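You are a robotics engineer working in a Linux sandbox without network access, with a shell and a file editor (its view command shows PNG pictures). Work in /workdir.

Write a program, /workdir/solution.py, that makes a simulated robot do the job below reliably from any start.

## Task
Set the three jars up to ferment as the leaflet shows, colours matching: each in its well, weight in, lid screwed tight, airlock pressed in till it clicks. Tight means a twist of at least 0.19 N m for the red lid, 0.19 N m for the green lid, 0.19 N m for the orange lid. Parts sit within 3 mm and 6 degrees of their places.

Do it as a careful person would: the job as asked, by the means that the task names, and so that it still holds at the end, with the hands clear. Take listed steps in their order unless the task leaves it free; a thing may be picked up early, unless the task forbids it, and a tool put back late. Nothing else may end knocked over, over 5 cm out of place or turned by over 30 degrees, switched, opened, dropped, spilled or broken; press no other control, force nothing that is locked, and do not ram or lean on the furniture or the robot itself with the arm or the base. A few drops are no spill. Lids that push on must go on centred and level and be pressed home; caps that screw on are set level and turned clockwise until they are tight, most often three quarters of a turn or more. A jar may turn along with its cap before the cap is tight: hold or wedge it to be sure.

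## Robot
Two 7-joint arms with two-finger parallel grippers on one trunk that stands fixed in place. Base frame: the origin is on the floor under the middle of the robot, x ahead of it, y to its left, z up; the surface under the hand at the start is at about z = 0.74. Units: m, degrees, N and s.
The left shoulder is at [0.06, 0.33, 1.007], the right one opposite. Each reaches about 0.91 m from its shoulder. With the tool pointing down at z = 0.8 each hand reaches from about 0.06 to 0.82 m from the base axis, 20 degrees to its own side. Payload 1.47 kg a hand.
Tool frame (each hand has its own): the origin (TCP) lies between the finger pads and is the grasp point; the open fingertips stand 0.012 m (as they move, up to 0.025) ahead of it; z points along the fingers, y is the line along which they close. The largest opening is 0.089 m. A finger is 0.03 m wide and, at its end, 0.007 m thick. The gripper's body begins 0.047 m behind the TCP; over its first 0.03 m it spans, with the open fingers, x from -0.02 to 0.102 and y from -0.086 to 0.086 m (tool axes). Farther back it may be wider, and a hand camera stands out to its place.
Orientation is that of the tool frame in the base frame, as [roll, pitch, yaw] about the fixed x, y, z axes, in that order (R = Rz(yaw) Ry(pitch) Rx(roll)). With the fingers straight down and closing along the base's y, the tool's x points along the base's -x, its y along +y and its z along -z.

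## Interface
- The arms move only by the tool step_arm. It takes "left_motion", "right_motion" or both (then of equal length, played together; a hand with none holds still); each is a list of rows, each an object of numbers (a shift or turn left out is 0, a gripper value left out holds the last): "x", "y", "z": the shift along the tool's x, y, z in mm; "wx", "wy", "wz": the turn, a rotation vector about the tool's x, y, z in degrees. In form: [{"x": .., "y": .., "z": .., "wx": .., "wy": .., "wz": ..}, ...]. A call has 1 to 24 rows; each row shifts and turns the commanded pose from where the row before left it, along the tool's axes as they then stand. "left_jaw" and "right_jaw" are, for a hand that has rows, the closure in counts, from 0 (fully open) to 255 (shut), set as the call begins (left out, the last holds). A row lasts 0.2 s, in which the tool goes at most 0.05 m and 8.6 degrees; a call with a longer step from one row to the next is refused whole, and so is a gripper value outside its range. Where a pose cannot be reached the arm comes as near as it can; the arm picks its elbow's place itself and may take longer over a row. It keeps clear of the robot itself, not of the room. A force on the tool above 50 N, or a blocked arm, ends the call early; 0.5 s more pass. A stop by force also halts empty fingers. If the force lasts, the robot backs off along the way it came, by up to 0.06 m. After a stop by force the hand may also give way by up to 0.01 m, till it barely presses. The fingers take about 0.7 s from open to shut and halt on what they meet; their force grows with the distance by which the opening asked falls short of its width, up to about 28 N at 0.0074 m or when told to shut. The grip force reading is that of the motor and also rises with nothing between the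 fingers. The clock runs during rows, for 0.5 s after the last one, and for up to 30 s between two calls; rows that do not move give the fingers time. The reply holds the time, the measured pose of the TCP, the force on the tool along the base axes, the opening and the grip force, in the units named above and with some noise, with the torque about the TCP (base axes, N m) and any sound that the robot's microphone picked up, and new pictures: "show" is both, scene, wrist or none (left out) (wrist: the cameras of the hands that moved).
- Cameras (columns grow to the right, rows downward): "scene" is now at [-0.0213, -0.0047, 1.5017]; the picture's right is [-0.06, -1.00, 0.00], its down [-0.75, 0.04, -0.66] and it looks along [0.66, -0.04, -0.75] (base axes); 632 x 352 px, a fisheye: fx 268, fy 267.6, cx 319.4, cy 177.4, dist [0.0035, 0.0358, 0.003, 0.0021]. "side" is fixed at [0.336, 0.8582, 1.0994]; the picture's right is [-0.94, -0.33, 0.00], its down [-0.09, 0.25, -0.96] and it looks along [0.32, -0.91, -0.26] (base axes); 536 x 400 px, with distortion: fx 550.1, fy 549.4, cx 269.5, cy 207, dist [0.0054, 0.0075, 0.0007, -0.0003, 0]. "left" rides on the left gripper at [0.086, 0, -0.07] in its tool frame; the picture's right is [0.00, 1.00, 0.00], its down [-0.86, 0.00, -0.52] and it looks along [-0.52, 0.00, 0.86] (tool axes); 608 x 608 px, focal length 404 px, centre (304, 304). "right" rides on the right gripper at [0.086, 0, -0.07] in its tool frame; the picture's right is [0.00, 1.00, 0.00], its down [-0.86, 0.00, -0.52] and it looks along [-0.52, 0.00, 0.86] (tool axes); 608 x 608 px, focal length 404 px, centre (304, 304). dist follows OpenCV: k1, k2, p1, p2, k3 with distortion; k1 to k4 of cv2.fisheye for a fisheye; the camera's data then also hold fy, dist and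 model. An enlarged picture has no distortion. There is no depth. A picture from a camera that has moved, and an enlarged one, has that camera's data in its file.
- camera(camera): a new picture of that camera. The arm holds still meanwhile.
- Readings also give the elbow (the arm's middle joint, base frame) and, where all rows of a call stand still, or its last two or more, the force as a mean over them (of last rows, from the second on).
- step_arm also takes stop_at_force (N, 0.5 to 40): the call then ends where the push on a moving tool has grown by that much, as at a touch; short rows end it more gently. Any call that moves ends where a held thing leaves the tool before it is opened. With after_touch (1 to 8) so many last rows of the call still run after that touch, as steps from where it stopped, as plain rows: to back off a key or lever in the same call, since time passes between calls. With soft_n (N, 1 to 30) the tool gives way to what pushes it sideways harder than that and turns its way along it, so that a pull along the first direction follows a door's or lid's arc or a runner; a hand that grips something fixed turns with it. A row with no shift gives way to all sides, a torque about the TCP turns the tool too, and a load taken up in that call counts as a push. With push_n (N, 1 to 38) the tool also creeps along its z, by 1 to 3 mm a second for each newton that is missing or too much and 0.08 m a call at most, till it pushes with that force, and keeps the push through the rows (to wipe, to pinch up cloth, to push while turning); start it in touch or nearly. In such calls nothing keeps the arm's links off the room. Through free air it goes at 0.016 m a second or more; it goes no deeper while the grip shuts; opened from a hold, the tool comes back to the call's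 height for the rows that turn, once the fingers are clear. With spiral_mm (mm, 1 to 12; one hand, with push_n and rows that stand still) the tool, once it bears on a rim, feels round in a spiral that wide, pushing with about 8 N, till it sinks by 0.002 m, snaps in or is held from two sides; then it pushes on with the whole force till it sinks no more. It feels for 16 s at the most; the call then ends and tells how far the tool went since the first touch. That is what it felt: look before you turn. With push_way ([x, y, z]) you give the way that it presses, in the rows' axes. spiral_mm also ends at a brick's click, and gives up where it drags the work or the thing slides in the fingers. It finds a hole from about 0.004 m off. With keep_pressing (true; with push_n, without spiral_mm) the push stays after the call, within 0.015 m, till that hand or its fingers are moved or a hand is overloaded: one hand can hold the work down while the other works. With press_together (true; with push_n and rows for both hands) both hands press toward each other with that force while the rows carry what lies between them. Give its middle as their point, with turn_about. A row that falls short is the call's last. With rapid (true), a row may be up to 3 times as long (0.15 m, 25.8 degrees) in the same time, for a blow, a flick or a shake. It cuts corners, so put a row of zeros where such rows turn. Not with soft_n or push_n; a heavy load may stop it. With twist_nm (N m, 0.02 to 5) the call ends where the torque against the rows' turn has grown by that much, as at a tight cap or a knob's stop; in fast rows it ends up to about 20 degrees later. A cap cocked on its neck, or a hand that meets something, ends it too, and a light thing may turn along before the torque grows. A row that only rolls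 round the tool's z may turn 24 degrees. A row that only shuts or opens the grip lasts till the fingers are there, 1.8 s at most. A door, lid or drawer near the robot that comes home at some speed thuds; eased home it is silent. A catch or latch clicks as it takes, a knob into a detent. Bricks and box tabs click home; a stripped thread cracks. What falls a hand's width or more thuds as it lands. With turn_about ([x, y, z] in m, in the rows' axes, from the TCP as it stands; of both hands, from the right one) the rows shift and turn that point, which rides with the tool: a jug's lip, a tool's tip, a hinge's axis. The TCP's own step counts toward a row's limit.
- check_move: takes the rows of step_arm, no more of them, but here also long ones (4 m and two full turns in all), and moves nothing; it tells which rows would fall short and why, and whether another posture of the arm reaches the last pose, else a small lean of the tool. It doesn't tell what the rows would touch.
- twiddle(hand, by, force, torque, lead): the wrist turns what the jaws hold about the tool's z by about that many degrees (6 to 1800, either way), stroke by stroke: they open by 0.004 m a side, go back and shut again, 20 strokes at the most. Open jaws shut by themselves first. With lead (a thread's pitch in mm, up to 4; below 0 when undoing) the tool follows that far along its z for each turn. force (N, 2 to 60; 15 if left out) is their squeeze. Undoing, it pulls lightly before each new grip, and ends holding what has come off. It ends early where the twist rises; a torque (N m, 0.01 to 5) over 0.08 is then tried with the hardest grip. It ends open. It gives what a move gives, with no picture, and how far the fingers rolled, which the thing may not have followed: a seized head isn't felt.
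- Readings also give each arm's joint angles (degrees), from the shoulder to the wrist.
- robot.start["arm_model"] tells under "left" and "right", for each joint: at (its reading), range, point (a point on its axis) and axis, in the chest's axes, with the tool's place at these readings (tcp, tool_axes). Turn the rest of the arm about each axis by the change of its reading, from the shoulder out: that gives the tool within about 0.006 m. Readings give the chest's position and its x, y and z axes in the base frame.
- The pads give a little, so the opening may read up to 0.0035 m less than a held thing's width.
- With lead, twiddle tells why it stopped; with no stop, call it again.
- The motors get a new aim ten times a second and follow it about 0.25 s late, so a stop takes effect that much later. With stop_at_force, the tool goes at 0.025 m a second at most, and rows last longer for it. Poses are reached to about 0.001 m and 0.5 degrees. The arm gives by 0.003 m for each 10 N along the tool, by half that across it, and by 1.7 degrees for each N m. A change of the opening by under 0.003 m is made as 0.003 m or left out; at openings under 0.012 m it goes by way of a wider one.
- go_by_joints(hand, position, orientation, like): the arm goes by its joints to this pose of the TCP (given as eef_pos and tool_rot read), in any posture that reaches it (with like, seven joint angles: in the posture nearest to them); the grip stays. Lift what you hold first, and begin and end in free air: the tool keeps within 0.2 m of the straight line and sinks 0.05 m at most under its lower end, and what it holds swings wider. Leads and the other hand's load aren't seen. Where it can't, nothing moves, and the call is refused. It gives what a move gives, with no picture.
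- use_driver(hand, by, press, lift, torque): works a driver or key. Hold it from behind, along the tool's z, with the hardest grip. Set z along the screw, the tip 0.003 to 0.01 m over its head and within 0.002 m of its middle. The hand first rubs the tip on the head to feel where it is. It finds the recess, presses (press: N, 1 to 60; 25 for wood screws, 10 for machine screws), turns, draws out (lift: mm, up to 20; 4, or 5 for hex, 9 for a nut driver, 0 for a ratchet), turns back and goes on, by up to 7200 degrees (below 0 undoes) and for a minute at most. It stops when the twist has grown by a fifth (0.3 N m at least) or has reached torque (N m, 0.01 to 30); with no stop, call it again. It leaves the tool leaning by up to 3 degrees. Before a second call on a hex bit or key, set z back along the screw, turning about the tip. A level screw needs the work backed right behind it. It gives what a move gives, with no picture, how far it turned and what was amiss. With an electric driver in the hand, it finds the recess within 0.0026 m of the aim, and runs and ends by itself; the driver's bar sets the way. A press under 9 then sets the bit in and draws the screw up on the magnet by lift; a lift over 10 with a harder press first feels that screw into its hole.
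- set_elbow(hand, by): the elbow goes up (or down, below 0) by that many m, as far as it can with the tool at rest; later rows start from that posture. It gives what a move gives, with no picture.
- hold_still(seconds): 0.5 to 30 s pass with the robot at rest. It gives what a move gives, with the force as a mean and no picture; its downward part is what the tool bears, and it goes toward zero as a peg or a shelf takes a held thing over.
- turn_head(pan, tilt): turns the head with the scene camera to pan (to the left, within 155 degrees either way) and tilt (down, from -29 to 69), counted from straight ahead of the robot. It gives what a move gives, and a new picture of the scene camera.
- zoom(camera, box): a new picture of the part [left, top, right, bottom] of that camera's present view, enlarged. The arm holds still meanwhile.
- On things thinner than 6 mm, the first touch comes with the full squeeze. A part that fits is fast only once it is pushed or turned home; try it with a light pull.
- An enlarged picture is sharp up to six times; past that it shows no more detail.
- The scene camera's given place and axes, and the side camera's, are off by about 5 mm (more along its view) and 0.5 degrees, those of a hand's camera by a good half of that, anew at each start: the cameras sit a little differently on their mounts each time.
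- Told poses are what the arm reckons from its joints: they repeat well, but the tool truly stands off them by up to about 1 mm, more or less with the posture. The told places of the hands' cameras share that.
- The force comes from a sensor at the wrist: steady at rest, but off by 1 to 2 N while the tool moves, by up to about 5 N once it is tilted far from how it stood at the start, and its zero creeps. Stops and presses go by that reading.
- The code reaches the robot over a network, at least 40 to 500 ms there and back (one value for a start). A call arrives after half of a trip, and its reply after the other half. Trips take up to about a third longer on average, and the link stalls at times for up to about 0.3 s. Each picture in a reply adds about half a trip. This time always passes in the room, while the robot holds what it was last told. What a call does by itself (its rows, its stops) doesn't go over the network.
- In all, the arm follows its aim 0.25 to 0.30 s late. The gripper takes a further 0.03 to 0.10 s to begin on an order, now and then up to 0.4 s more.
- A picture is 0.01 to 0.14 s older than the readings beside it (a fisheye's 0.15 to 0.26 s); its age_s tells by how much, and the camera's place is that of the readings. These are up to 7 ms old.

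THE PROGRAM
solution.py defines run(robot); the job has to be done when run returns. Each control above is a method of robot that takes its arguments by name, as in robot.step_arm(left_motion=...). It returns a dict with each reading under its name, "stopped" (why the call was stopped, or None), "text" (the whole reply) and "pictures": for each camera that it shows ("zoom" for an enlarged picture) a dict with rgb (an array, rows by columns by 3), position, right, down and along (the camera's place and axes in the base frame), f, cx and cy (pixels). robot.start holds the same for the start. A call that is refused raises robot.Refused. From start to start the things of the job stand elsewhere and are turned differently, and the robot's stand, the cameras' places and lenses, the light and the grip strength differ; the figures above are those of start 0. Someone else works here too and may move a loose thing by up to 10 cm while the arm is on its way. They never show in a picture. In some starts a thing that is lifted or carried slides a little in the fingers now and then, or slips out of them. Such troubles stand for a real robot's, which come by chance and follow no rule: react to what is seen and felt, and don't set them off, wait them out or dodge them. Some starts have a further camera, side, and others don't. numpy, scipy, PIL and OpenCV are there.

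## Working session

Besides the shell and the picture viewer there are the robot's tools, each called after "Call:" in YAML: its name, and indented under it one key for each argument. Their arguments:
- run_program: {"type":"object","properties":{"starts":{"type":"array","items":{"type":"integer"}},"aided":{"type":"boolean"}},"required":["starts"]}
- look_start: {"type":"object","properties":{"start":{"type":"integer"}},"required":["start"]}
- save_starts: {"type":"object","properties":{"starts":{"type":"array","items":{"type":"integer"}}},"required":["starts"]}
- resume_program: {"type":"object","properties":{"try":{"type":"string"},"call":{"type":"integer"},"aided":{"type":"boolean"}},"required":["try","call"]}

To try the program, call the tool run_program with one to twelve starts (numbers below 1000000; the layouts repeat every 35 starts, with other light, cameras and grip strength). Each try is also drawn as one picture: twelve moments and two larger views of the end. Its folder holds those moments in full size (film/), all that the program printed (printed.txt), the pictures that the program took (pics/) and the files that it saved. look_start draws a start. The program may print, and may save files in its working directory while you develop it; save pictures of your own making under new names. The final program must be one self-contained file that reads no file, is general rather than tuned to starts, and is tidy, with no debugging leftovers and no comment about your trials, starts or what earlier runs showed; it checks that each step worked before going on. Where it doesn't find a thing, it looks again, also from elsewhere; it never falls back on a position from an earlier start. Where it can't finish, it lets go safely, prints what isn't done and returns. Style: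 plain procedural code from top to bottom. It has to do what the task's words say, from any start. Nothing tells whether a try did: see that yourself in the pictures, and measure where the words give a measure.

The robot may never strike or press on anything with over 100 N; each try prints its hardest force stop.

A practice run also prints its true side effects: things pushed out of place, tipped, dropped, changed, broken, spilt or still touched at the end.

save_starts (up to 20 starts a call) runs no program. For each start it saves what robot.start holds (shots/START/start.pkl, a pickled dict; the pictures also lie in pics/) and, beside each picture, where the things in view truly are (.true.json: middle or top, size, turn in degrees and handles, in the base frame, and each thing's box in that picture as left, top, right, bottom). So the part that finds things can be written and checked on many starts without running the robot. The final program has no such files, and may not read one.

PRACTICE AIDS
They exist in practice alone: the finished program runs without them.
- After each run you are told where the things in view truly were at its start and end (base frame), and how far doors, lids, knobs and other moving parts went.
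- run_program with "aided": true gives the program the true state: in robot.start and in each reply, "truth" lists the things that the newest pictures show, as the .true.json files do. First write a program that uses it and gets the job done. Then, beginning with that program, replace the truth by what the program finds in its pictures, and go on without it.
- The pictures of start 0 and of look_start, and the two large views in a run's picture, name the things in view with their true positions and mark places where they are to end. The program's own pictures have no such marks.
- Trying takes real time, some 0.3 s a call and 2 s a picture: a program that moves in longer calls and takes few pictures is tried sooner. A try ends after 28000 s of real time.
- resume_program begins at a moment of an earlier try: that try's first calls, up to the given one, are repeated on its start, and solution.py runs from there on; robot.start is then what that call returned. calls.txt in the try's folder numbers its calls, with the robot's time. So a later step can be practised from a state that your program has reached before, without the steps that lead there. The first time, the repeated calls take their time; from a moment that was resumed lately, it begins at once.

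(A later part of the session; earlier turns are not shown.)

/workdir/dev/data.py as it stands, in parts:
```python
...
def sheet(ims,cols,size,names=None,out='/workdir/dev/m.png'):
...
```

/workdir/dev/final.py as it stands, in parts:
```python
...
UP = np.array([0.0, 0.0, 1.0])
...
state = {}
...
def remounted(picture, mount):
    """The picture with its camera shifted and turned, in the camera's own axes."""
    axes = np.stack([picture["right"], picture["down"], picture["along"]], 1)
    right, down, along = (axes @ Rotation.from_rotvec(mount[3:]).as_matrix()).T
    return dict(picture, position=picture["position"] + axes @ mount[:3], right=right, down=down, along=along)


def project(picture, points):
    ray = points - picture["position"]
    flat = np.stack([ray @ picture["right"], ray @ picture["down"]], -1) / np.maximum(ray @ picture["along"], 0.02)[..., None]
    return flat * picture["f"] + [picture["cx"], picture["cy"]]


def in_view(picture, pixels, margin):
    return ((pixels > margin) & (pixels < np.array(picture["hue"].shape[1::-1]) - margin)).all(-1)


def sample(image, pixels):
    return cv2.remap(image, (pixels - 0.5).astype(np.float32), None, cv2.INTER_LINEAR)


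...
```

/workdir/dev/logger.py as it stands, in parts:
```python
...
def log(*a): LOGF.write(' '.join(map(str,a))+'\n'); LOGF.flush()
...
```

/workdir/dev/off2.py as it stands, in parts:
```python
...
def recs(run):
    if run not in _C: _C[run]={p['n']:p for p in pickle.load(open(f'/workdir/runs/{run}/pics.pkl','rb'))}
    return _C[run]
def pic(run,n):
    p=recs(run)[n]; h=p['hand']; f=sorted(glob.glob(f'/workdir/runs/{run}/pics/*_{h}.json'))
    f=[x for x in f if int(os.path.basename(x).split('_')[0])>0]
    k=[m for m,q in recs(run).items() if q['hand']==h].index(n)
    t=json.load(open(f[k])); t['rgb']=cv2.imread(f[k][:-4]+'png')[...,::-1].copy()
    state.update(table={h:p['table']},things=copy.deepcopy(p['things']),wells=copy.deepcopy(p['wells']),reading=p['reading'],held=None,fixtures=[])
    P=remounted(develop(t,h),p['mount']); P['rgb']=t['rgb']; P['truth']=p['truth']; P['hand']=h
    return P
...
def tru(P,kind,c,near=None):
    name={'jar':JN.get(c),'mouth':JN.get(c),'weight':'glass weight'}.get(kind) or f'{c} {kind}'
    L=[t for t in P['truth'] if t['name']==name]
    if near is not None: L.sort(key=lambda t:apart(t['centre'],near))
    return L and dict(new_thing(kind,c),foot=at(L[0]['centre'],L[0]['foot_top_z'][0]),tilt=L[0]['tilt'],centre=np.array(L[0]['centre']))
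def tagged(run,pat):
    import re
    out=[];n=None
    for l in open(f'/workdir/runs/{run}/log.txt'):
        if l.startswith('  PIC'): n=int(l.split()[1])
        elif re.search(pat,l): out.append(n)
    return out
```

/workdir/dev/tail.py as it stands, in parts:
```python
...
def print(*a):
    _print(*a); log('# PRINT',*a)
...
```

```bash
cd /workdir/dev; cat p5_steps.py; cat build.sh h.sh logger.py tail.py
```

```text
# ------------------------------------------------------------------------------------- the steps

# Each step is a look, which tells whether the part is as it should be, and the work that gets it there.
ATTEMPTS = 8
# The twist that a lid is given, well over the 0.19 N m that it needs, and the push that keeps its jar from turning along.
TWIST, HOLD_DOWN = 0.27, 15.0
# The opening that frees a weight's knob and still fits into a jar's mouth.
MOUTH_GAP = 0.0168
LID_DOWN = RIM - 0.012


def jar_of(thing):
    return state["things"]["jar", thing["colour"]]


def sight_jar(picture, jar):
    """Tells whether the open jar stands in its well, and notes just where."""
    mouth = refind(picture, dict(jar, kind="mouth", foot=at(well_of(jar), TABLE + WELL_FLOOR), axis=UP), 0.02)
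    if mouth["score"] < 0.4 or mouth["support"] < SURE or abs(mouth["foot"][2] - TABLE - WELL_FLOOR) > 0.005:
        return False
    jar.update(foot=levelled(picture, mouth, TABLE + WELL_FLOOR)["foot"], axis=UP, lost=False)
    return True


def jar_is_set(jar):
    picture = overlook(worker(jar), well_of(jar))
    if sight_jar(picture, jar):
        return True
    ring = refind(picture, state["wells"][jar["colour"]], 0.012)
    if ring["support"] > 0.8:
        state["wells"][jar["colour"]].update(levelled(picture, ring, TABLE + BOARD_TOP))
    return False


def set_jar(jar):
    hand, floor = fetch(jar), TABLE + WELL_FLOOR
    seat(hand, jar, well_of(jar), TABLE + BOARD_TOP + 0.008, (floor - 0.004, floor + 0.012), 0.003, 7.0)
    release(hand, FULL_GAP)


def weight_is_in(weight):
    jar = jar_of(weight)
    picture = overlook(worker(weight), jar["foot"])
    if not sight_jar(picture, jar):
        raise Trouble("its jar is not seen in its well")
    pose = refind(picture, dict(weight, foot=jar["foot"] + VEG_TOP * UP, axis=UP), 0.008)
    weight["there"] = pose["score"] > 0.65 and pose["support"] > LIKELY
    if weight["there"]:
        weight.update(foot=levelled(picture, pose, jar["foot"][2] + VEG_TOP)["foot"], axis=UP, lost=False)
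    return weight["there"] and apart(weight["foot"], jar["foot"]) < (0.0023 if weight.get("shifted") else 0.0016)


def knob_depth(lean):
    """The lowest height of the TCP at which the fingers can open inside a jar's mouth."""
    return RIM + 0.0045 + 0.015 * math.sin(math.radians(lean))


def centre_weight(hand, weight, jar):
    """Shifts a weight inside its jar: with the rim between the fingers, the back of the inner one pushes the knob."""
    off, radial, gap = weight["foot"] - jar["foot"], bearing(hand, jar["foot"]), 0.026
    turn = (math.degrees(math.atan2(off[1], off[0])) - radial) % 180 - 90
    for share, lean in itertools.product(np.linspace(1, 0, 7), range(10)):
        heading = radial + share * turn
        outward = way(heading + 90) * np.sign(off @ way(heading + 90))
        by_knob, by_wall = (jar["foot"] + (radius + gap / 2) * outward for radius in (KNOB_WIDTH / 2 + 0.007, 0.0185))
        if in_reach(hand, at(by_wall, ceiling()), heading, lean, 0.640):
            break
    tip, top = fingertip(gap), jar["foot"][2] + VEG_TOP + WEIGHT_HEIGHT
    go_over(hand, at(by_knob - attitude(heading, lean) @ tip, ceiling()), heading, lean, gap=gap)
    if lower(hand, top + 0.004, tip, 3) > top + 0.006:
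        raise Trouble("the fingers met something")
    move(hand, at(by_wall, top + 0.004), point=tip, step=0.002, free=False)
    depth = lower(hand, top - 0.004, tip, 6, step=0.002)
    if depth < top - 0.0015:
        move(hand, at(by_knob, depth), point=tip, step=0.001, free=False)
        move(hand, at((by_knob + by_wall) / 2, depth), point=tip, step=0.001, free=False)
        weight["shifted"] = True
    release(hand, gap, RIM + 0.02)


def put_weight_in(weight):
    jar = jar_of(weight)
    if weight["there"]:
        return centre_weight(worker(weight), weight, jar)
    hand = fetch(weight)
    foot, axis = weight["held"]
    home = max(jar["foot"][2] + VEG_TOP + 0.0005, knob_depth(righting_lean(axis)) + foot @ axis)
    seat(hand, weight, jar["foot"], RIM + 0.006, (home, home + 0.005), 0.001)
    release(hand, MOUTH_GAP, RIM + 0.02)


def sight_lid(picture, lid):
    """Tells whether the lid is on its jar, and notes how it sits."""
    poses = [dict(lid, foot=at(jar_of(lid)["foot"], z), axis=UP) for z in (LID_DOWN, LID_DOWN + 0.006, RIM)]
    pose = search([picture], poses, grid(0.025, 0.001))
    if pose["score"] < 0.55:
        return False
    lid.update(fit([picture], pose, across(UP)), lost=False)
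    return lid["support"] > LIKELY


def lid_is_tight(lid):
    jar = jar_of(lid)
    picture = overlook(worker(lid), jar["foot"])
    lid["there"] = sight_lid(picture, lid)
    if not lid["there"] and not sight_jar(picture, jar):
        raise Trouble("its jar is not seen in its well")
    return lid["there"] and lid.get("twisted", False) and lid["foot"][2] < LID_DOWN + 0.003 and upright(lid)


def regrip(hand, point, place, heading):
    """Lets go of the lid and takes it anew at this heading. Gives the force and twist that are read with no load."""
    set_gap(hand, 0.074)
    move(hand, place, heading, point=point, turn=8.4)
    call("hold_still", seconds=0.8)
    zero = load(hand, point)
    if abs(set_gap(hand, 0.0) - 2 * LID_RADIUS) > 0.004:
        raise Trouble("the fingers did not close on it")
    return zero


def tighten(hand, point, place):
    """Presses the jar into its well, so that it holds, and turns the lid on in small steps. Tells whether it got tight."""
    zero = regrip(hand, point, place, bearing(hand, place) + 25)
    move(hand, place - 0.01 * UP, point=point, step=0.003, free=False)
    twists, tight = [], False
    while not tight and len(twists) < 16:
        give = GIVE * ((load(hand, point) - zero)[:3] - HOLD_DOWN * UP)
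        goal = np.clip(place_of(hand, point) + give, place - [0.008, 0.008, 0.02], place + 0.008)
        move(hand, goal, state[hand]["heading"] - 3.5, point=point, turn=2.0, free=False)
        twists.append((load(hand, point) - zero)[3])
        tight = sum(twists[-2:]) / 2 >= TWIST
    move(hand, place, state[hand]["heading"] + 0.5, point=point, step=0.003, free=False)
    return tight or np.median(twists[-7:]) >= TWIST - 0.03


def screw_on(hand, lid, place):
    """Turns the lid clockwise in strokes, pressing lightly, until it stops and can be tightened."""
    point, radial = STANDING["lid"][0], bearing(hand, place)
    for _ in range(12):
        regrip(hand, point, place, radial + 45)
        move(hand, place - 0.0035 * UP, point=point, step=0.002, free=False)
        stopped = move(hand, place - 0.0045 * UP, radial - 45, point=point, free=False, twist_nm=0.1)["stopped"]
        move(hand, place, point=point, free=False)
        if stopped and tighten(hand, point, place):
            lid["twisted"] = True
            return
    raise Trouble("it does not get tight")


def screw_lid_on(lid):
    hand, jar = worker(lid), jar_of(lid)
    lid["twisted"] = False
    if lid["there"] and upright(lid) and lid["foot"][2] < RIM - 0.004:
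        place, lean = lid["foot"], needed_lean(lid)
        heading = bearing(hand, place) + 45
        go_over(hand, at(place - attitude(heading, lean) @ STANDING["lid"][0], ceiling()), heading, lean, gap=0.074)
        if lower(hand, LID_DOWN, STANDING["lid"][0], 6) > LID_DOWN + 0.003:
            raise Trouble("the fingers met something")
    else:
        fetch(lid, lid["there"])
        place = place_of(hand, seat(hand, lid, jar["foot"], RIM + 0.005, (LID_DOWN + 0.001, RIM - 0.0035), 0.0012))
        lid.update(as_held(hand, lid))
        state["held"] = None
    screw_on(hand, lid, at(place, LID_DOWN))
    release(hand, 0.080)


def airlock_is_home(airlock):
    lid = state["things"]["lid", airlock["colour"]]
    state["top"] = LID_DOWN + 0.012 + AIRLOCK_HEIGHT
    picture = overlook(worker(airlock), lid["foot"])
    hole = project(picture, lid["foot"] + LID_HEIGHT * UP + grid(0.006, 0.001))
    airlock["there"] = sample(picture["shows"][airlock["colour"]], hole[None]).mean() > 0.7
    if airlock["there"]:
        airlock.update(foot=lid["foot"] + 0.004 * UP, axis=UP, lost=False)
    elif sight_lid(picture, lid):
        lid.update(levelled(picture, lid, LID_DOWN))
    else:
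        raise Trouble("its lid is not seen on the jar")
    return airlock["there"] and airlock.get("clicked", False)


def press_airlock_in(airlock):
    """Puts the airlock into its grommet and presses it home; one that stands in it already gets a harder push from above."""
    hand, lid, clicks = worker(airlock), state["things"]["lid", airlock["colour"]], state["clicks"]
    if airlock["there"]:
        heading, lean = bearing(hand, lid["foot"]), least_lean(hand, at(lid["foot"], ceiling()))
        corner, cap = fingertip(0.0) - [0.015 * min(1.0, lean / 3), 0.0, 0.0], airlock["foot"] + AIRLOCK_HEIGHT * UP
        go_over(hand, at(cap - attitude(heading, lean) @ corner, ceiling()), heading, lean, gap=0.0)
        lower(hand, cap[2] - 0.008, corner, 3, step=0.002)
        most, gap = 42.0, 0.0
    else:
        fetch(airlock)
        seat(hand, airlock, lid["foot"], LID_DOWN + LID_HEIGHT + 0.005, (LID_DOWN + 0.007, LID_DOWN + 0.012), 0.003, 11.0)
        most, gap = 22.0, airlock["grip"]["opening"]
    if state["clicks"] == clicks:
        call("hold_still", seconds=0.5)
        press(hand, load(hand), most, 0.05)
    airlock["clicked"] = state["clicks"] > clicks
    release(hand, gap)


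STEPS = (
    ("jar", ("orange", "green", "red"), jar_is_set, set_jar, "is not in its well"),
    ("weight", ("red", "green", "orange"), weight_is_in, put_weight_in, "is not in its jar"),
    ("lid", ("red", "green", "orange"), lid_is_tight, screw_lid_on, "is not screwed tight"),
    ("airlock", ("red", "green", "orange"), airlock_is_home, press_airlock_in, "is not pressed in"),
)


def complete(thing, is_done, work):
    """Looks and works in turn until the part is as it should be."""
    for attempt in range(ATTEMPTS + 1):
        try:
            if is_done(thing):
                thing["placed"] = True
                return
            if attempt < ATTEMPTS:
                work(thing)
        except Trouble as trouble:
            print(f"The {thing['colour']} {thing['kind']}: {trouble}.")
            recover()
    raise Trouble(f"the {thing['colour']} {thing['kind']} could not be placed")


def run(robot):
    state.update(robot=robot, reading=robot.start, hand="left", held=None, clicks=0, top=RIM + 0.008, table={}, fixtures=[])
    state["head shift"], state["mount"] = np.zeros(3), {hand: np.zeros(6) for hand in SIDE}
    state["wells"] = {colour: new_thing("well", colour) for colour in COLOURS}
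    state["things"] = {(kind, colour): new_thing(kind, colour)
                       for kind in ("lid", "airlock", "weight", "jar") for colour in COLOURS[::-1]}
    try:
        for hand in ("right", "left"):
            swing_to(hand, parking(hand), bearing(hand, parking(hand)), 0.0)
        survey()
        for hand in ("right", "left"):
            calibrate(hand)
        stand = [thing["foot"] for thing in known() if thing["kind"] == "airlock"]
        state["fixtures"] += [(x, y, 0.045, TABLE + BOARD_TOP) for x, y, _ in stand]
        for kind, colours, is_done, work, _ in STEPS:
            for colour in colours:
                complete(state["things"][kind, colour], is_done, work)
    except Trouble as trouble:
        print(f"Stopping: {trouble}.")
    for hand in SIDE:
        try:
            park(hand)
        except Trouble as trouble:
            print(f"The {hand} hand could not be parked: {trouble}.")
    left = [f"the {colour} {kind} {fault}" for kind, colours, _, _, fault in STEPS for colour in colours
            if not state["things"][kind, colour]["placed"]]
    print("Not done: " + "; ".join(left) + "." if left else "All three jars are set up.")
#!/bin/bash
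cd /workdir/dev
cat p1_motion.py p2_vision.py p3_finding.py p4_handling.py p5_steps.py > final.py
if [ "$1" = final ]; then cp final.py ../solution.py; else cat final.py logger.py tail.py $@ > ../solution.py; fi
python3 -m py_compile ../solution.py && wc -l ../solution.py
#!/bin/bash
# headline log of a run
grep -E '^#' /workdir/runs/$1/log.txt | grep -vE "${2:-XXXX}" | sed -E 's/([ \[-])0\./\1./g; s/ +/ /g; s/^# //; s/true tilt/tt/' | cut -c1-${3:-150}


# ---- development only
import pickle, os
np.set_printoptions(precision=4,suppress=True,linewidth=200)
LOGF=open('log.txt','w'); PICS=[]
def log(*a): LOGF.write(' '.join(map(str,a))+'\n'); LOGF.flush()
class Proxy:
    def __init__(s,r): s.r=r; s.start=r.start; s.Refused=r.Refused; s.n=0; s.truth=r.start.get('truth')
    def __getattr__(s,name):
        def f(**kw):
            s.n+=1
            try: r=getattr(s.r,name)(**kw)
            except Exception as e: log(s.n,name,'REFUSED',e); raise
            if r.get('truth'): s.truth=r['truth']
            h=kw.get('hand') or ('left' if 'left_motion' in kw else 'right' if 'right_motion' in kw else None)
            ex=[l[:260].replace("the commanded pose now lies on the row's line, as far along as the tool got",'') for l in r['text'].split('\n') if not l.startswith(('left_','right_','chest','head','t:','stops so far')) and 'joints allow' not in l and 'times; it has' not in l]
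            j=lambda v:' '.join(map(str,v))
            if h and h+'_eef_pos' in r: log(s.n,r['t'],h[0],j(r[h+'_eef_pos']),'|',j(r[h+'_tool_rot']),'F',j(r[h+'_contact_force']),'T',j(r[h+'_wrist_torque']),'g',r[h+'_finger_gap'],'q',j(int(x) for x in r[h+'_joint angles']),*ex)
            elif name!='camera': log(s.n,name,*ex)
            return r
        return f
def true(name,near=None):
    c=[t for t in state['robot'].truth if t['name']==name]
    if near is not None: c.sort(key=lambda t:apart(t['centre'],near))
    return c[0]
def logtruth(*names):
    for t in state['robot'].truth:
        if any(n in t['name'] for n in names): log('   TRUE',t['name'],t['centre'],t['yaw'],t['tilt'],t['foot_top_z'])


JN={'red':'beet jar','green':'bean jar','orange':'carrot jar'}
import copy, time
def tstr(thing):
    T=state['robot'].truth
    if not T: return ''
    k=thing['kind']; name={'jar':JN[thing['colour']],'mouth':JN[thing['colour']],'weight':'glass weight'}.get(k) or f"{thing['colour']} {k}"
    c=sorted([t for t in T if t['name']==name],key=lambda t:apart(t['centre'],thing['foot']))
    if not c: return 'TRUE unseen'
    H={'jar':0.108,'mouth':0.108,'weight':0.022,'lid':0.020,'airlock':0.083}[k]
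    return f"err {np.round((thing['foot']+thing['axis']*H/2-c[0]['centre'])*1000,1)} true tilt {c[0]['tilt']} z {c[0]['foot_top_z'][0]}"
def dstr(t):
    return f"{t['colour']} {t['kind']} {np.round(t['foot'],4)} tilt {math.degrees(math.acos(min(1,t['axis'][2]))):.1f} sc {t.get('score',0):.2f} sup {t.get('support',0):.2f} "+(tstr(t) if t['kind']!='well' else '')
def hook(name,after=None,before=None):
    f=globals()[name]
    def g(*a,**k):
        if before: before(*a,**k)
        r=f(*a,**k)
        if after: after(r,*a,**k)
        return r
    globals()[name]=g
def keep(r,hand):
    PICS.append(dict(n=state['robot'].n,hand=hand,mount=state['mount'][hand].copy(),table=state['table'][hand],truth=state['robot'].truth,things=copy.deepcopy(state['things']),wells=copy.deepcopy(state['wells']),reading={k:v for k,v in state['reading'].items() if k.startswith(hand)}))
    log('  PIC',state['robot'].n,hand)
hook('photograph',keep)
hook('survey',lambda r:[log('# survey',dstr(t),'LOST'*t['lost']) for t in [*state['wells'].values(),*state['things'].values()]])
hook('calibrate',lambda r,h:(log('# mount',h,np.round(state['mount'][h]*1000,1),'shift',state['head shift'],[w['foot'] for w in state['wells'].values()]),logtruth('board') if state['robot'].truth else 0))
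hook('locate',lambda r,h,t:log('# locate',h,r,dstr(t)))
hook('study',lambda r,p,t:log('# study',dstr(r),r['axis']))
hook('pick',lambda r,t,g:log('# picked',dstr(t)),lambda t,g:log('# grip',t['colour'],t['kind'],g['hand'],'off %.0f lean %.0f cost %.0f'%(g['heading']-bearing(g['hand'],g['tcp']),g['lean'],g['cost']),'direct' if g['direct'] else 'RELAY'))
_fit=fit; SUP=[]
def fit(*a,**k):
    r=_fit(*a,**k); SUP.append(r['support']); return r
hook('inspect',lambda r,h,t:log('# inspect',np.round(r[0]*1000,1),'lean %.1f best %.2f'%(r[1],max(SUP)),tstr(as_held(h,t))),lambda h,t:SUP.clear())
hook('put_down',lambda r,h,t:log('# put down',dstr(t)))
hook('recover',None,lambda:log('# RECOVER'))
hook('tighten',lambda r,*a:log('# tighten',r,np.round((np.array(TW[2::2])-TW[0])[:,3],2).tolist(),'F',np.round((TW[-1]-TW[0])[:3],1)),lambda *a:TW.clear())
TW=[]
hook('load',lambda r,*a:TW.append(r))
hook('press',lambda r,h,z,m,d:log('# press',m,'clicks',state['clicks'],np.round((TW[-1]-z)[:3],1),len(TW),'z %.4f'%place_of(h)[2]),lambda *a:TW.clear())
hook('refind',lambda r,p,t,*a:log('  refind',dstr(r)) if t['kind']!='well' else 0)
def _look(f):
    def g(t):
        r=f(t); log('# LOOK',f.__name__,r,dstr(t) if r or t.get('there') else t['colour']); return r
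    return g
STEPS=tuple((k,c,_look(a),b,e) for k,c,a,b,e in STEPS)
_print=print
def print(*a):
    _print(*a); log('# PRINT',*a)
_run=run
def run(robot):
    t0=time.time()
    try: _run(Proxy(robot))
    except Exception as e:
        import traceback; _print('CRASH',repr(e)[:300],[(f.name,f.lineno) for f in traceback.extract_tb(e.__traceback__)][-6:])
    finally:
        pickle.dump(PICS,open('pics.pkl','wb')); _print('calls',state['robot'].n,'t',state['reading']['t'],'real %.0f cpu %.0f'%(time.time()-t0,time.process_time()))
```

```bash
cd /workdir; dev/h.sh 021_start43 | head -70; echo ------; dev/h.sh 021_start47 | tail -40
```

```text
survey red well [.6882 .0615 .768 ] tilt .0 sc .72 sup .00 
survey green well [ .6905 -.0435 .768 ] tilt .0 sc .66 sup .00 
survey orange well [ .6932 -.1484 .768 ] tilt .0 sc .57 sup .00 
survey orange lid [ .5867 -.1313 .74 ] tilt .0 sc .73 sup .00 err [-10.3 3.7 -. ] tt 0 z .74 
survey green lid [ .5458 -.3737 .74 ] tilt .0 sc .84 sup .00 err [-10.2 3.3 . ] tt 0 z .74 
survey red lid [ .445 -.3419 .74 ] tilt .0 sc .80 sup .00 err [-10. 3.1 . ] tt 0 z .74 
survey orange airlock [ .6962 -.3274 .752 ] tilt .0 sc .56 sup .00 err [-10.8 4.6 .5] tt 0 z .752 
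survey green airlock [ .6712 -.4655 .752 ] tilt .0 sc .60 sup .00 err [-10.8 4.5 .5] tt 0 z .752 
survey red airlock [ .6841 -.3966 .752 ] tilt .0 sc .62 sup .00 err [-9.9 4.4 .5] tt 0 z .752 
survey orange weight [.4568 .2414 .74 ] tilt .0 sc .89 sup .00 err [-10.2 4.4 . ] tt 0 z .74 
survey green weight [.5798 .1884 .74 ] tilt .0 sc .89 sup .00 err [-9.2 4.4 . ] tt 0 z .74 
survey red weight [.5296 .2669 .74 ] tilt .0 sc .87 sup .00 err [-9.4 4.9 . ] tt 0 z .74 
survey orange jar [.662 .2266 .74 ] tilt .0 sc .63 sup .00 err [-11. 3.6 . ] tt 0 z .74 
survey green jar [.822 .3146 .74 ] tilt .0 sc .68 sup .00 err [-9. 4.6 . ] tt 0 z .74 
survey red jar [.8069 .1704 .74 ] tilt .0 sc .69 sup .00 err [-10.1 3.4 . ] tt 0 z .74 
mount right [-3. -1.2 2. -3.1 3.6 3.1] shift [ .0109 -.0042 . ] [array([.6988, .0573, .768 ]), array([ .7014, -.0477, .768 ]), array([ .704 , -.1527, 
mount left [-1. -1. -.5 -4.1 -7.8 10.5] shift [ .0095 -.0045 . ] [array([.6984, .0569, .768 ]), array([ .7 , -.0481, .768 ]), array([ .7015, -.1531, .
LOOK jar_is_set False orange
study orange jar [.6725 .2227 .7397] tilt .0 sc .21 sup .38 err [-.5 -.3 -.3] tt 0 z .74 [. . 1.]
locate left False orange jar [.6709 .2236 .74 ] tilt .0 sc .52 sup .00 err [-2.1 .6 . ] tt 0 z .74
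study orange jar [.6726 .2233 .7402] tilt .0 sc .21 sup .42 err [-.4 .3 .2] tt 0 z .74 [. . 1.]
locate left False orange jar [.6702 .2243 .74 ] tilt .0 sc .51 sup .00 err [-2.8 1.3 . ] tt 0 z .74
locate left False orange jar [.6854 .0236 .74 ] tilt .0 sc .44 sup .00 err [ 12.4 -199.4 . ] tt 0 z .74
PRINT The orange jar: it is nowhere to be seen.
RECOVER
LOOK jar_is_set False orange
PRINT The orange jar: it is nowhere to be seen.
RECOVER
LOOK jar_is_set False orange
PRINT The orange jar: it is nowhere to be seen.
RECOVER
LOOK jar_is_set False orange
PRINT The orange jar: it is nowhere to be seen.
RECOVER
LOOK jar_is_set False orange
PRINT The orange jar: it is nowhere to be seen.
RECOVER
LOOK jar_is_set False orange
PRINT The orange jar: it is nowhere to be seen.
RECOVER
LOOK jar_is_set False orange
PRINT The orange jar: it is nowhere to be seen.
RECOVER
LOOK jar_is_set False orange
PRINT The orange jar: it is nowhere to be seen.
RECOVER
LOOK jar_is_set False orange
PRINT Stopping: the orange jar could not be placed.
PRINT Not done: the orange jar is not in its well; the green jar is not in its well; the red jar is not in its well; the red weight is not in its jar;
------
LOOK jar_is_set False red
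locate left True red jar [.8763 .2703 .74 ] tilt .0 sc .78 sup .66 err [.3 .3 . ] tt 0 z .74
grip red jar left off 4 lean 30 cost 5 direct
picked red jar [.8761 .2708 .74 ] tilt .0 sc .78 sup .66 err [.1 .8 . ] tt 0 z .74
inspect [-39.3 -.5 68.7] lean 29.8 best .57 err [-.4 -.5 -.2] tt 0 z .79
inspect [-39.3 -.5 68.7] lean 29.8 best .36 err [-. -.3 3. ] tt 1 z .787
press 7.0 clicks 0 [.5 .3 7.8] 10 z .8300
LOOK jar_is_set True red jar [.6846 .0553 .748 ] tilt .0 sc .78 sup .66 err [-.4 .3 . ] tt 0 z .748
LOOK weight_is_in False red
locate left True red weight [.6747 .2424 .74 ] tilt .0 sc .89 sup .97 err [-.3 .4 . ] tt 0 z .74
grip red weight left off -7 lean 0 cost 1 direct
picked red weight [.6744 .2426 .74 ] tilt .0 sc .89 sup .97 err [-.6 -.4 . ] tt 0 z .74
inspect [-1.5 -.4 41.2] lean .1 best .77 err [-1.5 .4 -.6] tt 0 z .79
PRINT The red weight: it slipped out of the fingers.
RECOVER
LOOK weight_is_in False red
study red weight [.651 .1774 .7615] tilt 170.7 sc .74 sup .79 err [ .7 -.1 -.3] tt 180 z .74 [ .1565 -.0425 -.9868]
locate left True red weight [.651 .1774 .7615] tilt 170.7 sc .74 sup .79 err [ .7 -.1 -.3] tt 180 z .74
grip red weight left off 119 lean -20 cost 174 RELAY
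picked red weight [.651 .1774 .7615] tilt 170.7 sc .74 sup .79 err [-.3 -.1 -.3] tt 180 z .74
inspect [ .5 -.2 6.2] lean 160.4 best .74 err [-.8 -.5 -.6] tt 180 z .795
put down red weight [.6202 .2795 .7706] tilt 85.7 sc .74 sup .79 err [-3.8 33.6 19.4] tt 139 z .725
study red weight [.6239 .229 .7601] tilt 137.9 sc .78 sup .87 err [-.2 1.3 -.1] tt 139 z .725 [ .0795 .6653 -.7424]
locate left True red weight [.6239 .229 .7601] tilt 137.9 sc .78 sup .87 err [-.2 1.3 -.1] tt 139 z .725
grip red weight left off 93 lean -20 cost 149 RELAY
picked red weight [.6239 .2282 .7601] tilt 137.9 sc .78 sup .87 err [-.2 .5 -.1] tt 139 z .725
inspect [-5.1 -.6 13.3] lean 118.6 best .67 err [-1. -.7 -.6] tt 139 z .777
PRINT The red weight: the left arm did not get through: out of reach.
RECOVER
LOOK weight_is_in False red
locate left True red weight [.6159 .2899 .74 ] tilt .0 sc .90 sup .98 err [-.1 .9 . ] tt 0 z .74
grip red weight left off 4 lean 0 cost 0 direct
picked red weight [.6155 .2899 .74 ] tilt .0 sc .90 sup .98 err [-.5 -.1 . ] tt 0 z .74
inspect [-.4 -.5 41.8] lean -.1 best .77 err [-.7 .2 -. ] tt 0 z .79
PRINT The red weight: the left arm did not get through: out of reach.
RECOVER
inspect [-. -.5 41.8] lean -.1 best .76 err [-1.1 .5 -.1] tt 0 z .791
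PRINT It could not be put on a free spot: the left arm did not get through: out of reach.
PRINT Stopping: the left arm did not get through: out of reach.
PRINT Not done: the red weight is not in its jar; the green weight is not in its jar; the orange weight is not in its jar; the red lid is not screwed 
```

```bash
cd /workdir; cat dev/off2.py dev/short.py; ls runs/021_start43 runs/021_start43/pics | head -60
```

```text
import sys,time,collections,pickle,os,json,glob,copy; sys.path.insert(0,'/workdir/dev')
for f in ('p1_motion','p2_vision','p3_finding','p4_handling','p5_steps'): exec(open(f'/workdir/dev/{f}.py').read())
from data import sheet,JN
np.set_printoptions(precision=4,suppress=True,linewidth=200)
_C={}
def recs(run):
    if run not in _C: _C[run]={p['n']:p for p in pickle.load(open(f'/workdir/runs/{run}/pics.pkl','rb'))}
    return _C[run]
def pic(run,n):
    p=recs(run)[n]; h=p['hand']; f=sorted(glob.glob(f'/workdir/runs/{run}/pics/*_{h}.json'))
    f=[x for x in f if int(os.path.basename(x).split('_')[0])>0]
    k=[m for m,q in recs(run).items() if q['hand']==h].index(n)
    t=json.load(open(f[k])); t['rgb']=cv2.imread(f[k][:-4]+'png')[...,::-1].copy()
    state.update(table={h:p['table']},things=copy.deepcopy(p['things']),wells=copy.deepcopy(p['wells']),reading=p['reading'],held=None,fixtures=[])
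    P=remounted(develop(t,h),p['mount']); P['rgb']=t['rgb']; P['truth']=p['truth']; P['hand']=h
    return P
def draw(P,things,gain=1.3,parts=None):
    im=cv2.convertScaleAbs(P['rgb'],alpha=gain)
    for t in things:
        for prof,_ in parts or SHAPE[t['kind']]:
            h=cv2.convexHull(np.round((project(P,surface(t,prof))-0.5)*16).astype(np.int32)); cv2.polylines(im,[h],True,(255,255,0),1,cv2.LINE_AA,4)
    return im
def tru(P,kind,c,near=None):
    name={'jar':JN.get(c),'mouth':JN.get(c),'weight':'glass weight'}.get(kind) or f'{c} {kind}'
    L=[t for t in P['truth'] if t['name']==name]
    if near is not None: L.sort(key=lambda t:apart(t['centre'],near))
    return L and dict(new_thing(kind,c),foot=at(L[0]['centre'],L[0]['foot_top_z'][0]),tilt=L[0]['tilt'],centre=np.array(L[0]['centre']))
def tagged(run,pat):
    import re
    out=[];n=None
    for l in open(f'/workdir/runs/{run}/log.txt'):
        if l.startswith('  PIC'): n=int(l.split()[1])
        elif re.search(pat,l): out.append(n)
    return out
import sys,re
f,a=sys.argv[1],sys.argv[2]; n=int(sys.argv[3]) if len(sys.argv)>3 else 60; skip=sys.argv[4] if len(sys.argv)>4 else 'XXXX'
L=open(f'/workdir/runs/{f}/log.txt').read().split('\n'); i=next(k for k,l in enumerate(L) if a in l)
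for l in L[i:i+n]:
    if re.search(skip,l): continue
    l=re.sub(r' q( -?\d+){7}','',l); l=re.sub(r'^(\d+) [\d.]+ ',r'\1 ',l); l=re.sub(r'(?<![0-9])0\.','.',l).replace('   TRUE','  T').replace(' (right hand)','').replace(' (left hand)','')
    print(l[:170])
runs/021_start43:
calls.txt
film
film.png
log.txt
pics
pics.pkl
printed.txt
solution.py

runs/021_start43/pics:
000_left.json
000_left.png
000_right.json
000_right.png
000_scene.json
000_scene.png
000_side.json
000_side.png
004_scene.json
004_scene.png
005_zoom.json
005_zoom.png
006_zoom.json
006_zoom.png
009_right.json
009_right.png
011_right.json
011_right.png
014_right.json
014_right.png
016_right.json
016_right.png
021_left.json
021_left.png
024_left.json
024_left.png
026_left.json
026_left.png
029_left.json
029_left.png
031_left.json
031_left.png
034_left.json
034_left.png
036_left.json
036_left.png
038_left.json
038_left.png
041_scene.json
041_scene.png
042_zoom.json
042_zoom.png
043_zoom.json
043_zoom.png
046_left.json
046_left.png
048_left.json
048_left.png
050_left.json
```

```bash
cd /workdir/dev; cat data.py | head -40; cat > t20.py <<'E'
from off2 import *
run='021_start43'
print(list(recs(run)))
ns=list(recs(run))[9:12]
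ims=[]
for n in ns:
    P=pic(run,n); print(n,state['table'])
    ims+= [P['rgb']]
for n in ns:
    P=pic(run,n); ims+=[np.repeat((P['shows']['orange jar']*255).astype(np.uint8)[...,None],3,2)]
sheet(ims,3)
E
python3 t20.py
```

```text
import pickle,numpy as np,cv2
def load(run):
    P=pickle.load(open(f'/workdir/runs/{run}/pics.pkl','rb'))
    for p in P:
        p['pic']={k:(np.array(v,float) if isinstance(v,(list,tuple)) and k in('position','right','down','along') else v) for k,v in p['pic'].items()}
    return P
def sheet(ims,cols,size,names=None,out='/workdir/dev/m.png'):
    T=[]
    for i,im in enumerate(ims):
        k=size/max(im.shape[:2]); im=cv2.resize(np.ascontiguousarray(im[...,::-1]),None,fx=k,fy=k,interpolation=cv2.INTER_AREA if k<1 else cv2.INTER_CUBIC)
        c=np.zeros((size,size,3),np.uint8); c[:im.shape[0],:im.shape[1]]=im[:size,:size]
        if names: cv2.putText(c,str(names[i]),(4,14),0,0.45,(0,255,255),1)
        T.append(c)
    while len(T)%cols: T.append(np.zeros((size,size,3),np.uint8))
    cv2.imwrite(out,np.vstack([np.hstack(T[i:i+cols]) for i in range(0,len(T),cols)]))
JN={'red':'beet jar','green':'bean jar','orange':'carrot jar'}
def tool(pic):
    y=pic['right']; z=0.8572*pic['along']-0.515*pic['down']; x=np.cross(y,z); R=np.stack([x,y,z],1)
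    return pic['position']-R@np.array([0.086,0,-0.07]),R
RUNS=['009_start0','009_start3','009_start6','009_start9','010_start0','010_start6','010_start13','011_start0','011_start6','011_start16']
def tr(p,name,near=None):
    c=[t for t in p['truth'] if t['name']==name]
    if not c: return None
    if near is not None: c.sort(key=lambda t:np.hypot(*(np.array(t['centre'])-near)[:2]))
    return c[0]
[7, 9, 11, 13, 17, 19, 21, 23, 25, 27, 29, 31, 37, 39, 41, 43, 52, 54, 56, 58, 61, 63, 65, 67, 72, 84, 86, 88, 90, 93, 95, 97, 99, 104, 116, 118, 120, 122, 125, 127, 129, 131, 136, 148, 150, 152, 154, 157, 159, 161, 163, 168, 180, 182, 184, 186, 189, 191, 193, 195, 200, 212, 214, 216, 218, 221, 223, 225, 227, 232, 244, 246, 248, 250, 253, 255, 257, 259, 264, 276, 278, 280, 282, 285, 287, 289, 291, 296]
27 {'left': array([ 99.331 , 122.2853, 139.7376], dtype=float32)}
29 {'left': array([ 99.331 , 122.2853, 139.7376], dtype=float32)}
31 {'left': array([ 99.331 , 122.2853, 139.7376], dtype=float32)}Traceback (most recent call last):
  File "/workdir/dev/t20.py", line 11, in <module>
    sheet(ims,3)
    ~~~~~^^^^^^^
TypeError: sheet() missing 1 required positional argument: 'size'
```

```bash
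cd /workdir/dev; sed -i 's/sheet(ims,3)/sheet(ims,3,450)/' t20.py; python3 t20.py >/dev/null
```

```text
(no output)
```

View /workdir/dev/m.png

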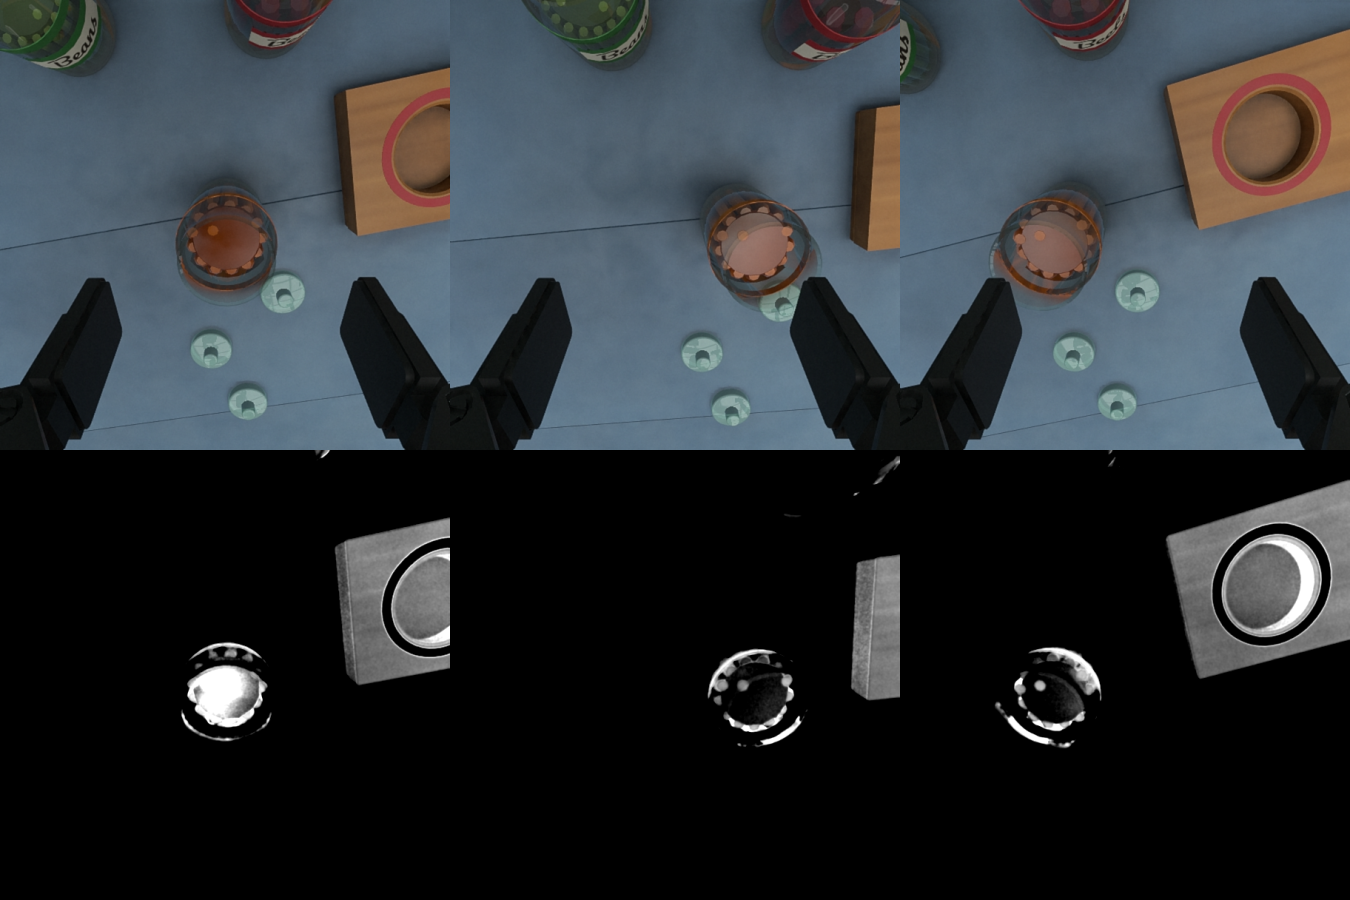

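```bash
cd /workdir/dev; cat > t21.py <<'E'
from off2 import *
def chans(P):
    smooth = cv2.GaussianBlur(P["rgb"].astype(np.float32), (0, 0), 0.8)
    r, g, b = np.moveaxis(np.log((smooth + 6) / (state["table"][P['hand']] + 6)), -1, 0)
    return g,r-g,g-b
run='021_start43'
ims=[]
for n in (27,29,31):
    P=pic(run,n); l,w,y=chans(P)
    ims+=[np.repeat((np.clip(v,0,1)*255).astype(np.uint8)[...,None],3,2) for v in (w,y,np.minimum(w,1.6*y))]
    t=tru(P,'jar','orange'); c=project(P,t['foot']+UP*0.07).astype(int)
    print(n,[round(float(v[c[1],c[0]]),2) for v in (l,w,y)])
run='021_start39'
print(tagged(run,'PRINT'))
sheet(ims,3,400)
E
python3 t21.py; /workdir/dev/h.sh 021_start39 'inspect|survey|grip|picked' | tail -42
```

```text
27 [-0.93, 0.87, 0.7]
29 [-0.04, 0.45, 0.22]
31 [-0.19, 0.47, 0.21]
[405, 514, 557, 579, 583, 587]
LOOK lid_is_tight False red
locate right True red lid [ .6039 -.4488 .74 ] tilt .0 sc .90 sup .86 err [-1.1 -.8 . ] tt 0 z .74
tighten True [.14, .21, .24, .29, .33] F [-.5 -1.2 15.7]
LOOK lid_is_tight True red lid [.6854 .0548 .8437] tilt .4 sc .87 sup 1.00 err [ .4 -1.1 -.3] tt 0 z .844
LOOK lid_is_tight False green
locate right True green lid [ .5677 -.3335 .74 ] tilt .0 sc .91 sup .86 err [-1.3 -1.5 . ] tt 0 z .74
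tighten True [.14, .2, .23, .24, .22, .33] F [-.2 -1. 15. ]
LOOK lid_is_tight True green lid [ .6861 -.0512 .8439] tilt .3 sc .84 sup 1.00 err [ .1 -1.2 -.1] tt 0 z .844
LOOK lid_is_tight False orange
locate right False orange lid [ .5635 -.2035 .74 ] tilt .0 sc .51 sup .00 err [-1.5 -1.5 . ] tt 0 z .74
locate right True orange lid [ .5648 -.204 .74 ] tilt .0 sc .58 sup .69 err [-.2 -2. . ] tt 0 z .74
tighten True [.21, .29, .23, .29, .31] F [ .2 -.7 14.1]
PRINT The orange lid: its jar is not seen in its well.
RECOVER
LOOK lid_is_tight True orange lid [ .6837 -.1555 .8438] tilt .4 sc .68 sup 1.00 err [-.2 -1.5 -.2] tt 0 z .844
LOOK airlock_is_home False red
locate right True red airlock [ .7021 -.3546 .752 ] tilt .0 sc .81 sup 1.00 err [-1.9 -1.6 .5] tt 0 z .752
press 11.0 clicks 0 [ . -.1 2.3] 8 z .9219
press 22.0 clicks 0 [-1.4 -.9 24. ] 14 z .9216
LOOK airlock_is_home False red airlock [.6856 .0545 .848 ] tilt .0 sc .81 sup 1.00 err [-.4 -1.5 -1.5] tt 0 z .849
press 42.0 clicks 1 [-1.8 -1.1 26.4] 15 z .9580
LOOK airlock_is_home True red airlock [.6856 .0545 .848 ] tilt .0 sc .81 sup 1.00 err [-.4 -2.5 -.5] tt 0 z .848
LOOK airlock_is_home False green
locate right True green airlock [ .694 -.4239 .752 ] tilt .0 sc .85 sup 1.00 err [-1. -1.9 .5] tt 0 z .752
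press 22.0 clicks 2 [-1.8 -1. 23. ] 12 z .9206
LOOK airlock_is_home True green airlock [ .6859 -.0515 .848 ] tilt .0 sc .85 sup 1.00 err [-1.1 -2.5 -.5] tt 0 z .848
PRINT The orange airlock: its lid is not seen on the jar.
RECOVER
LOOK airlock_is_home False orange
locate right True orange airlock [ .7105 -.285 .752 ] tilt .0 sc .47 sup .81 err [-1.5 -2. .5] tt 0 z .752
press 11.0 clicks 2 [-.3 .1 .1] 6 z .9240
press 22.0 clicks 2 [-.9 -.7 22.6] 12 z .9211
PRINT The orange airlock: its lid is not seen on the jar.
RECOVER
LOOK airlock_is_home False orange airlock [ .6841 -.156 .848 ] tilt .0 sc .47 sup .81 err [ .1 -2. -1.5] tt 0 z .849
press 42.0 clicks 3 [-1.6 -1.1 23.2] 11 z .9550
PRINT The orange airlock: its lid is not seen on the jar.
RECOVER
PRINT The orange airlock: its lid is not seen on the jar.
RECOVER
LOOK airlock_is_home True orange airlock [ .6841 -.156 .848 ] tilt .0 sc .47 sup .81 err [-.9 -2. -.5] tt 0 z .848
PRINT All three jars are set up.
```

View /workdir/dev/m.png

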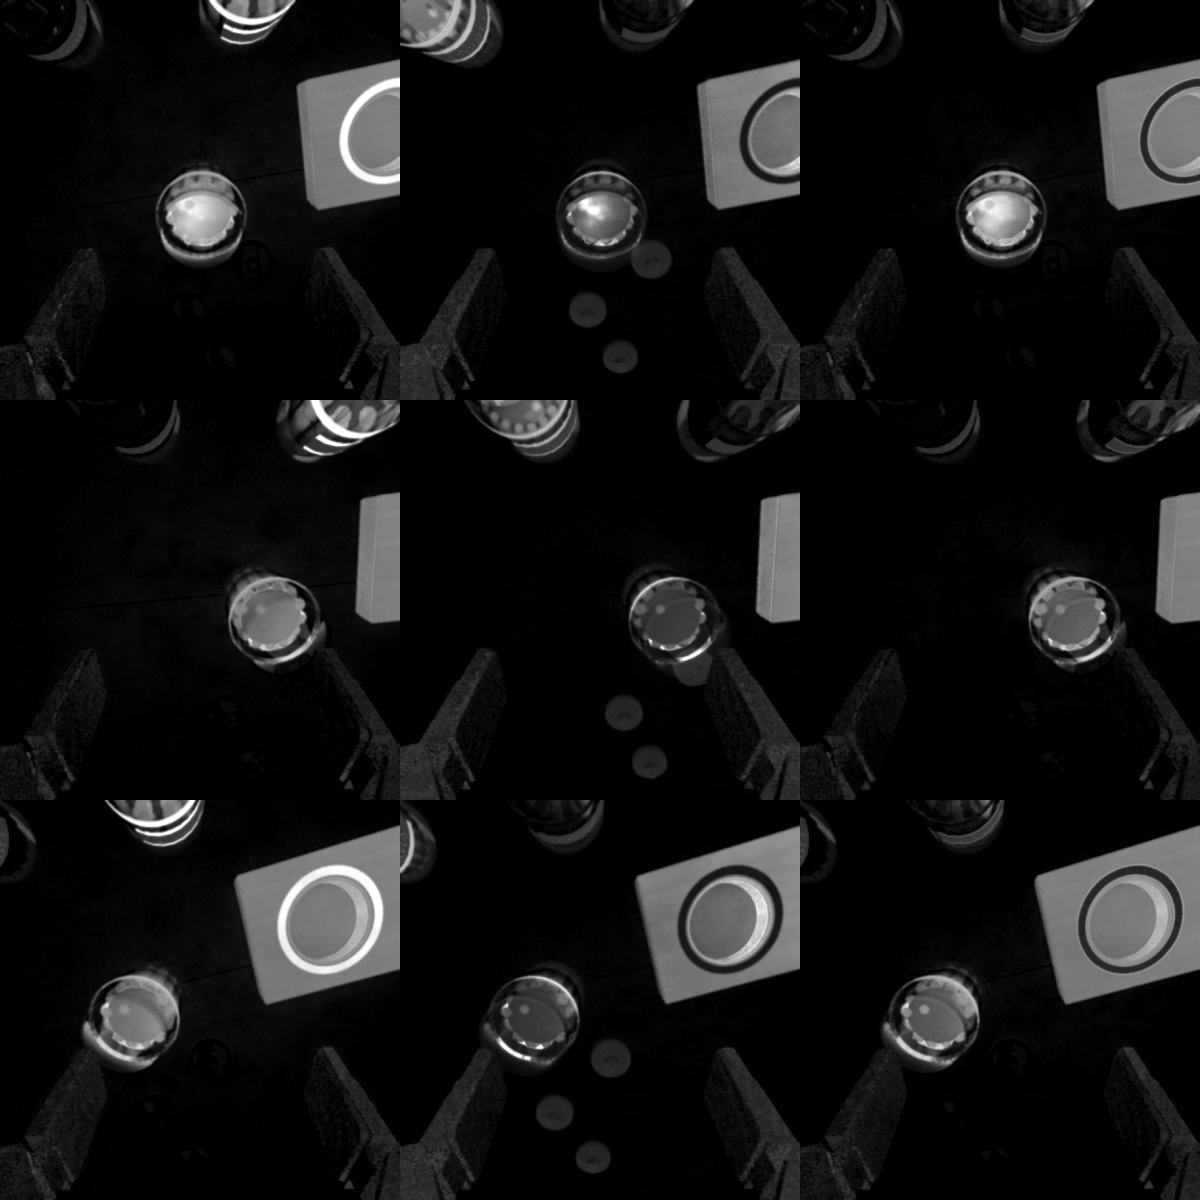

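```bash
cd /workdir/dev; cat > t22.py <<'E'
from off2 import *
from multiprocessing import Pool
def chans(P):
    smooth = cv2.GaussianBlur(P["rgb"].astype(np.float32), (0, 0), 0.8)
    r, g, b = np.moveaxis(np.log((smooth + 6) / (state["table"][P['hand']] + 6)), -1, 0)
    return np.stack([g,r-g,g-b],-1)
def ringpts(c,r): a=np.arange(24)*np.pi/12; return c+r*np.stack([np.cos(a),np.sin(a),0*a],1)
def one(run):
    out=collections.defaultdict(list)
    R=recs(run); ns=list(R)
    for k,n in enumerate(ns[:110]):
        if not R[n]['truth']: continue
        try: P=pic(run,n)
        except Exception as e: continue
        C=chans(P); h=P['hand']
        out[h,'table']=[R[n]['table']]
        def add(name,pts):
            px=project(P,pts)
            if in_view(P,px,15).all() and px[:,1].max()<370: out[h,name].append(np.median(sample(C,px[None])[0],0))
        if k>=8 and k<12 or 4<=k<8 or k<4:
            pass
        W=R[n]['wells']
        if k in (8,) or k<8:
            if k<8: W=R[ns[8]]['wells']; P=remounted(P,R[[m for m in ns[8:] if R[m]['hand']==h][0]]['mount']) if any(R[m]['hand']==h for m in ns[8:]) else P
            add('ring',ringpts(W['orange']['foot'],0.0395)); add('wood',ringpts(W['green']['foot'],0.0485))
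        else:
            t=tru(P,'lid','orange')
            if t and t['tilt']<3 and abs(t['foot'][2]-0.74)<0.002: add('lid',ringpts(t['foot']+0.016*UP,0.02))
            if t and t['tilt']<3 and abs(t['foot'][2]-0.844)<0.002: add('lidup',ringpts(t['foot']+0.016*UP,0.022))
            t=tru(P,'airlock','orange')
            if t and t['tilt']<3 and t['foot'][2]<0.76: add('cap',ringpts(t['foot']+0.083*UP,0.009))
    s=''
    for h in ('left','right'):
        s+=f"{run[:3]}_{run[9:]:3s}{h[0]} tab {np.round(out[h,'table'][0]).astype(int) if out[h,'table'] else ''} "
        for name in ('wood','ring','lid','lidup','cap'):
            v=np.array(out[h,name])
            if len(v): 
                m=np.median(v,0); s+=f"| {name} {m[0]:.2f} {m[1]:.2f} {m[2]:.2f} min {v[:,1].min():.2f} {v[:,2].min():.2f} "
        s+='\n'
    return s.replace(' 0.',' .').replace('-0.','-.')
runs=sorted(r for r in os.listdir('/workdir/runs') if r[:3] in ('014','015','016','021') and os.path.exists(f'/workdir/runs/{r}/pics.pkl'))
with Pool(6) as p: print(''.join(p.map(one,runs)))
E
nproc; ls ../runs | tr '\n' ' '; python3 t22.py
```

```text
2
002_start0 003_start0 004_start0 005_start0 006_start0 007_start0 008_start0 008_start11 008_start3 009_start0 009_start3 009_start6 009_start9 010_start0 010_start13 010_start6 011_start0 011_start16 011_start6 012_start1 012_start2 012_start4 012_start7 013_start0 013_start2 013_start5 014_start2 015_start0 015_start10 015_start16 015_start17 015_start5 015_start9 016_start0 017_start17 018_start0 019_start0 020_start0 021_start36 021_start38 021_start39 021_start41 021_start42 021_start43 021_start46 021_start47 multiprocessing.pool.RemoteTraceback: 
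"""
Traceback (most recent call last):
  File "/workdir/dev/t22.py", line 24, in one
    if k<8: W=R[ns[8]]['wells']; P=remounted(P,R[[m for m in ns[8:] if R[m]['hand']==h][0]]['mount']) if any(R[m]['hand']==h for m in ns[8:]) else P
                ~~^^^
IndexError: list index out of range
"""

The above exception was the direct cause of the following exception:

Traceback (most recent call last):
  File "/workdir/dev/t22.py", line 42, in <module>
    with Pool(6) as p: print(''.join(p.map(one,runs)))
                                     ~~~~~^^^^^^^^^^
IndexError: list index out of range
```

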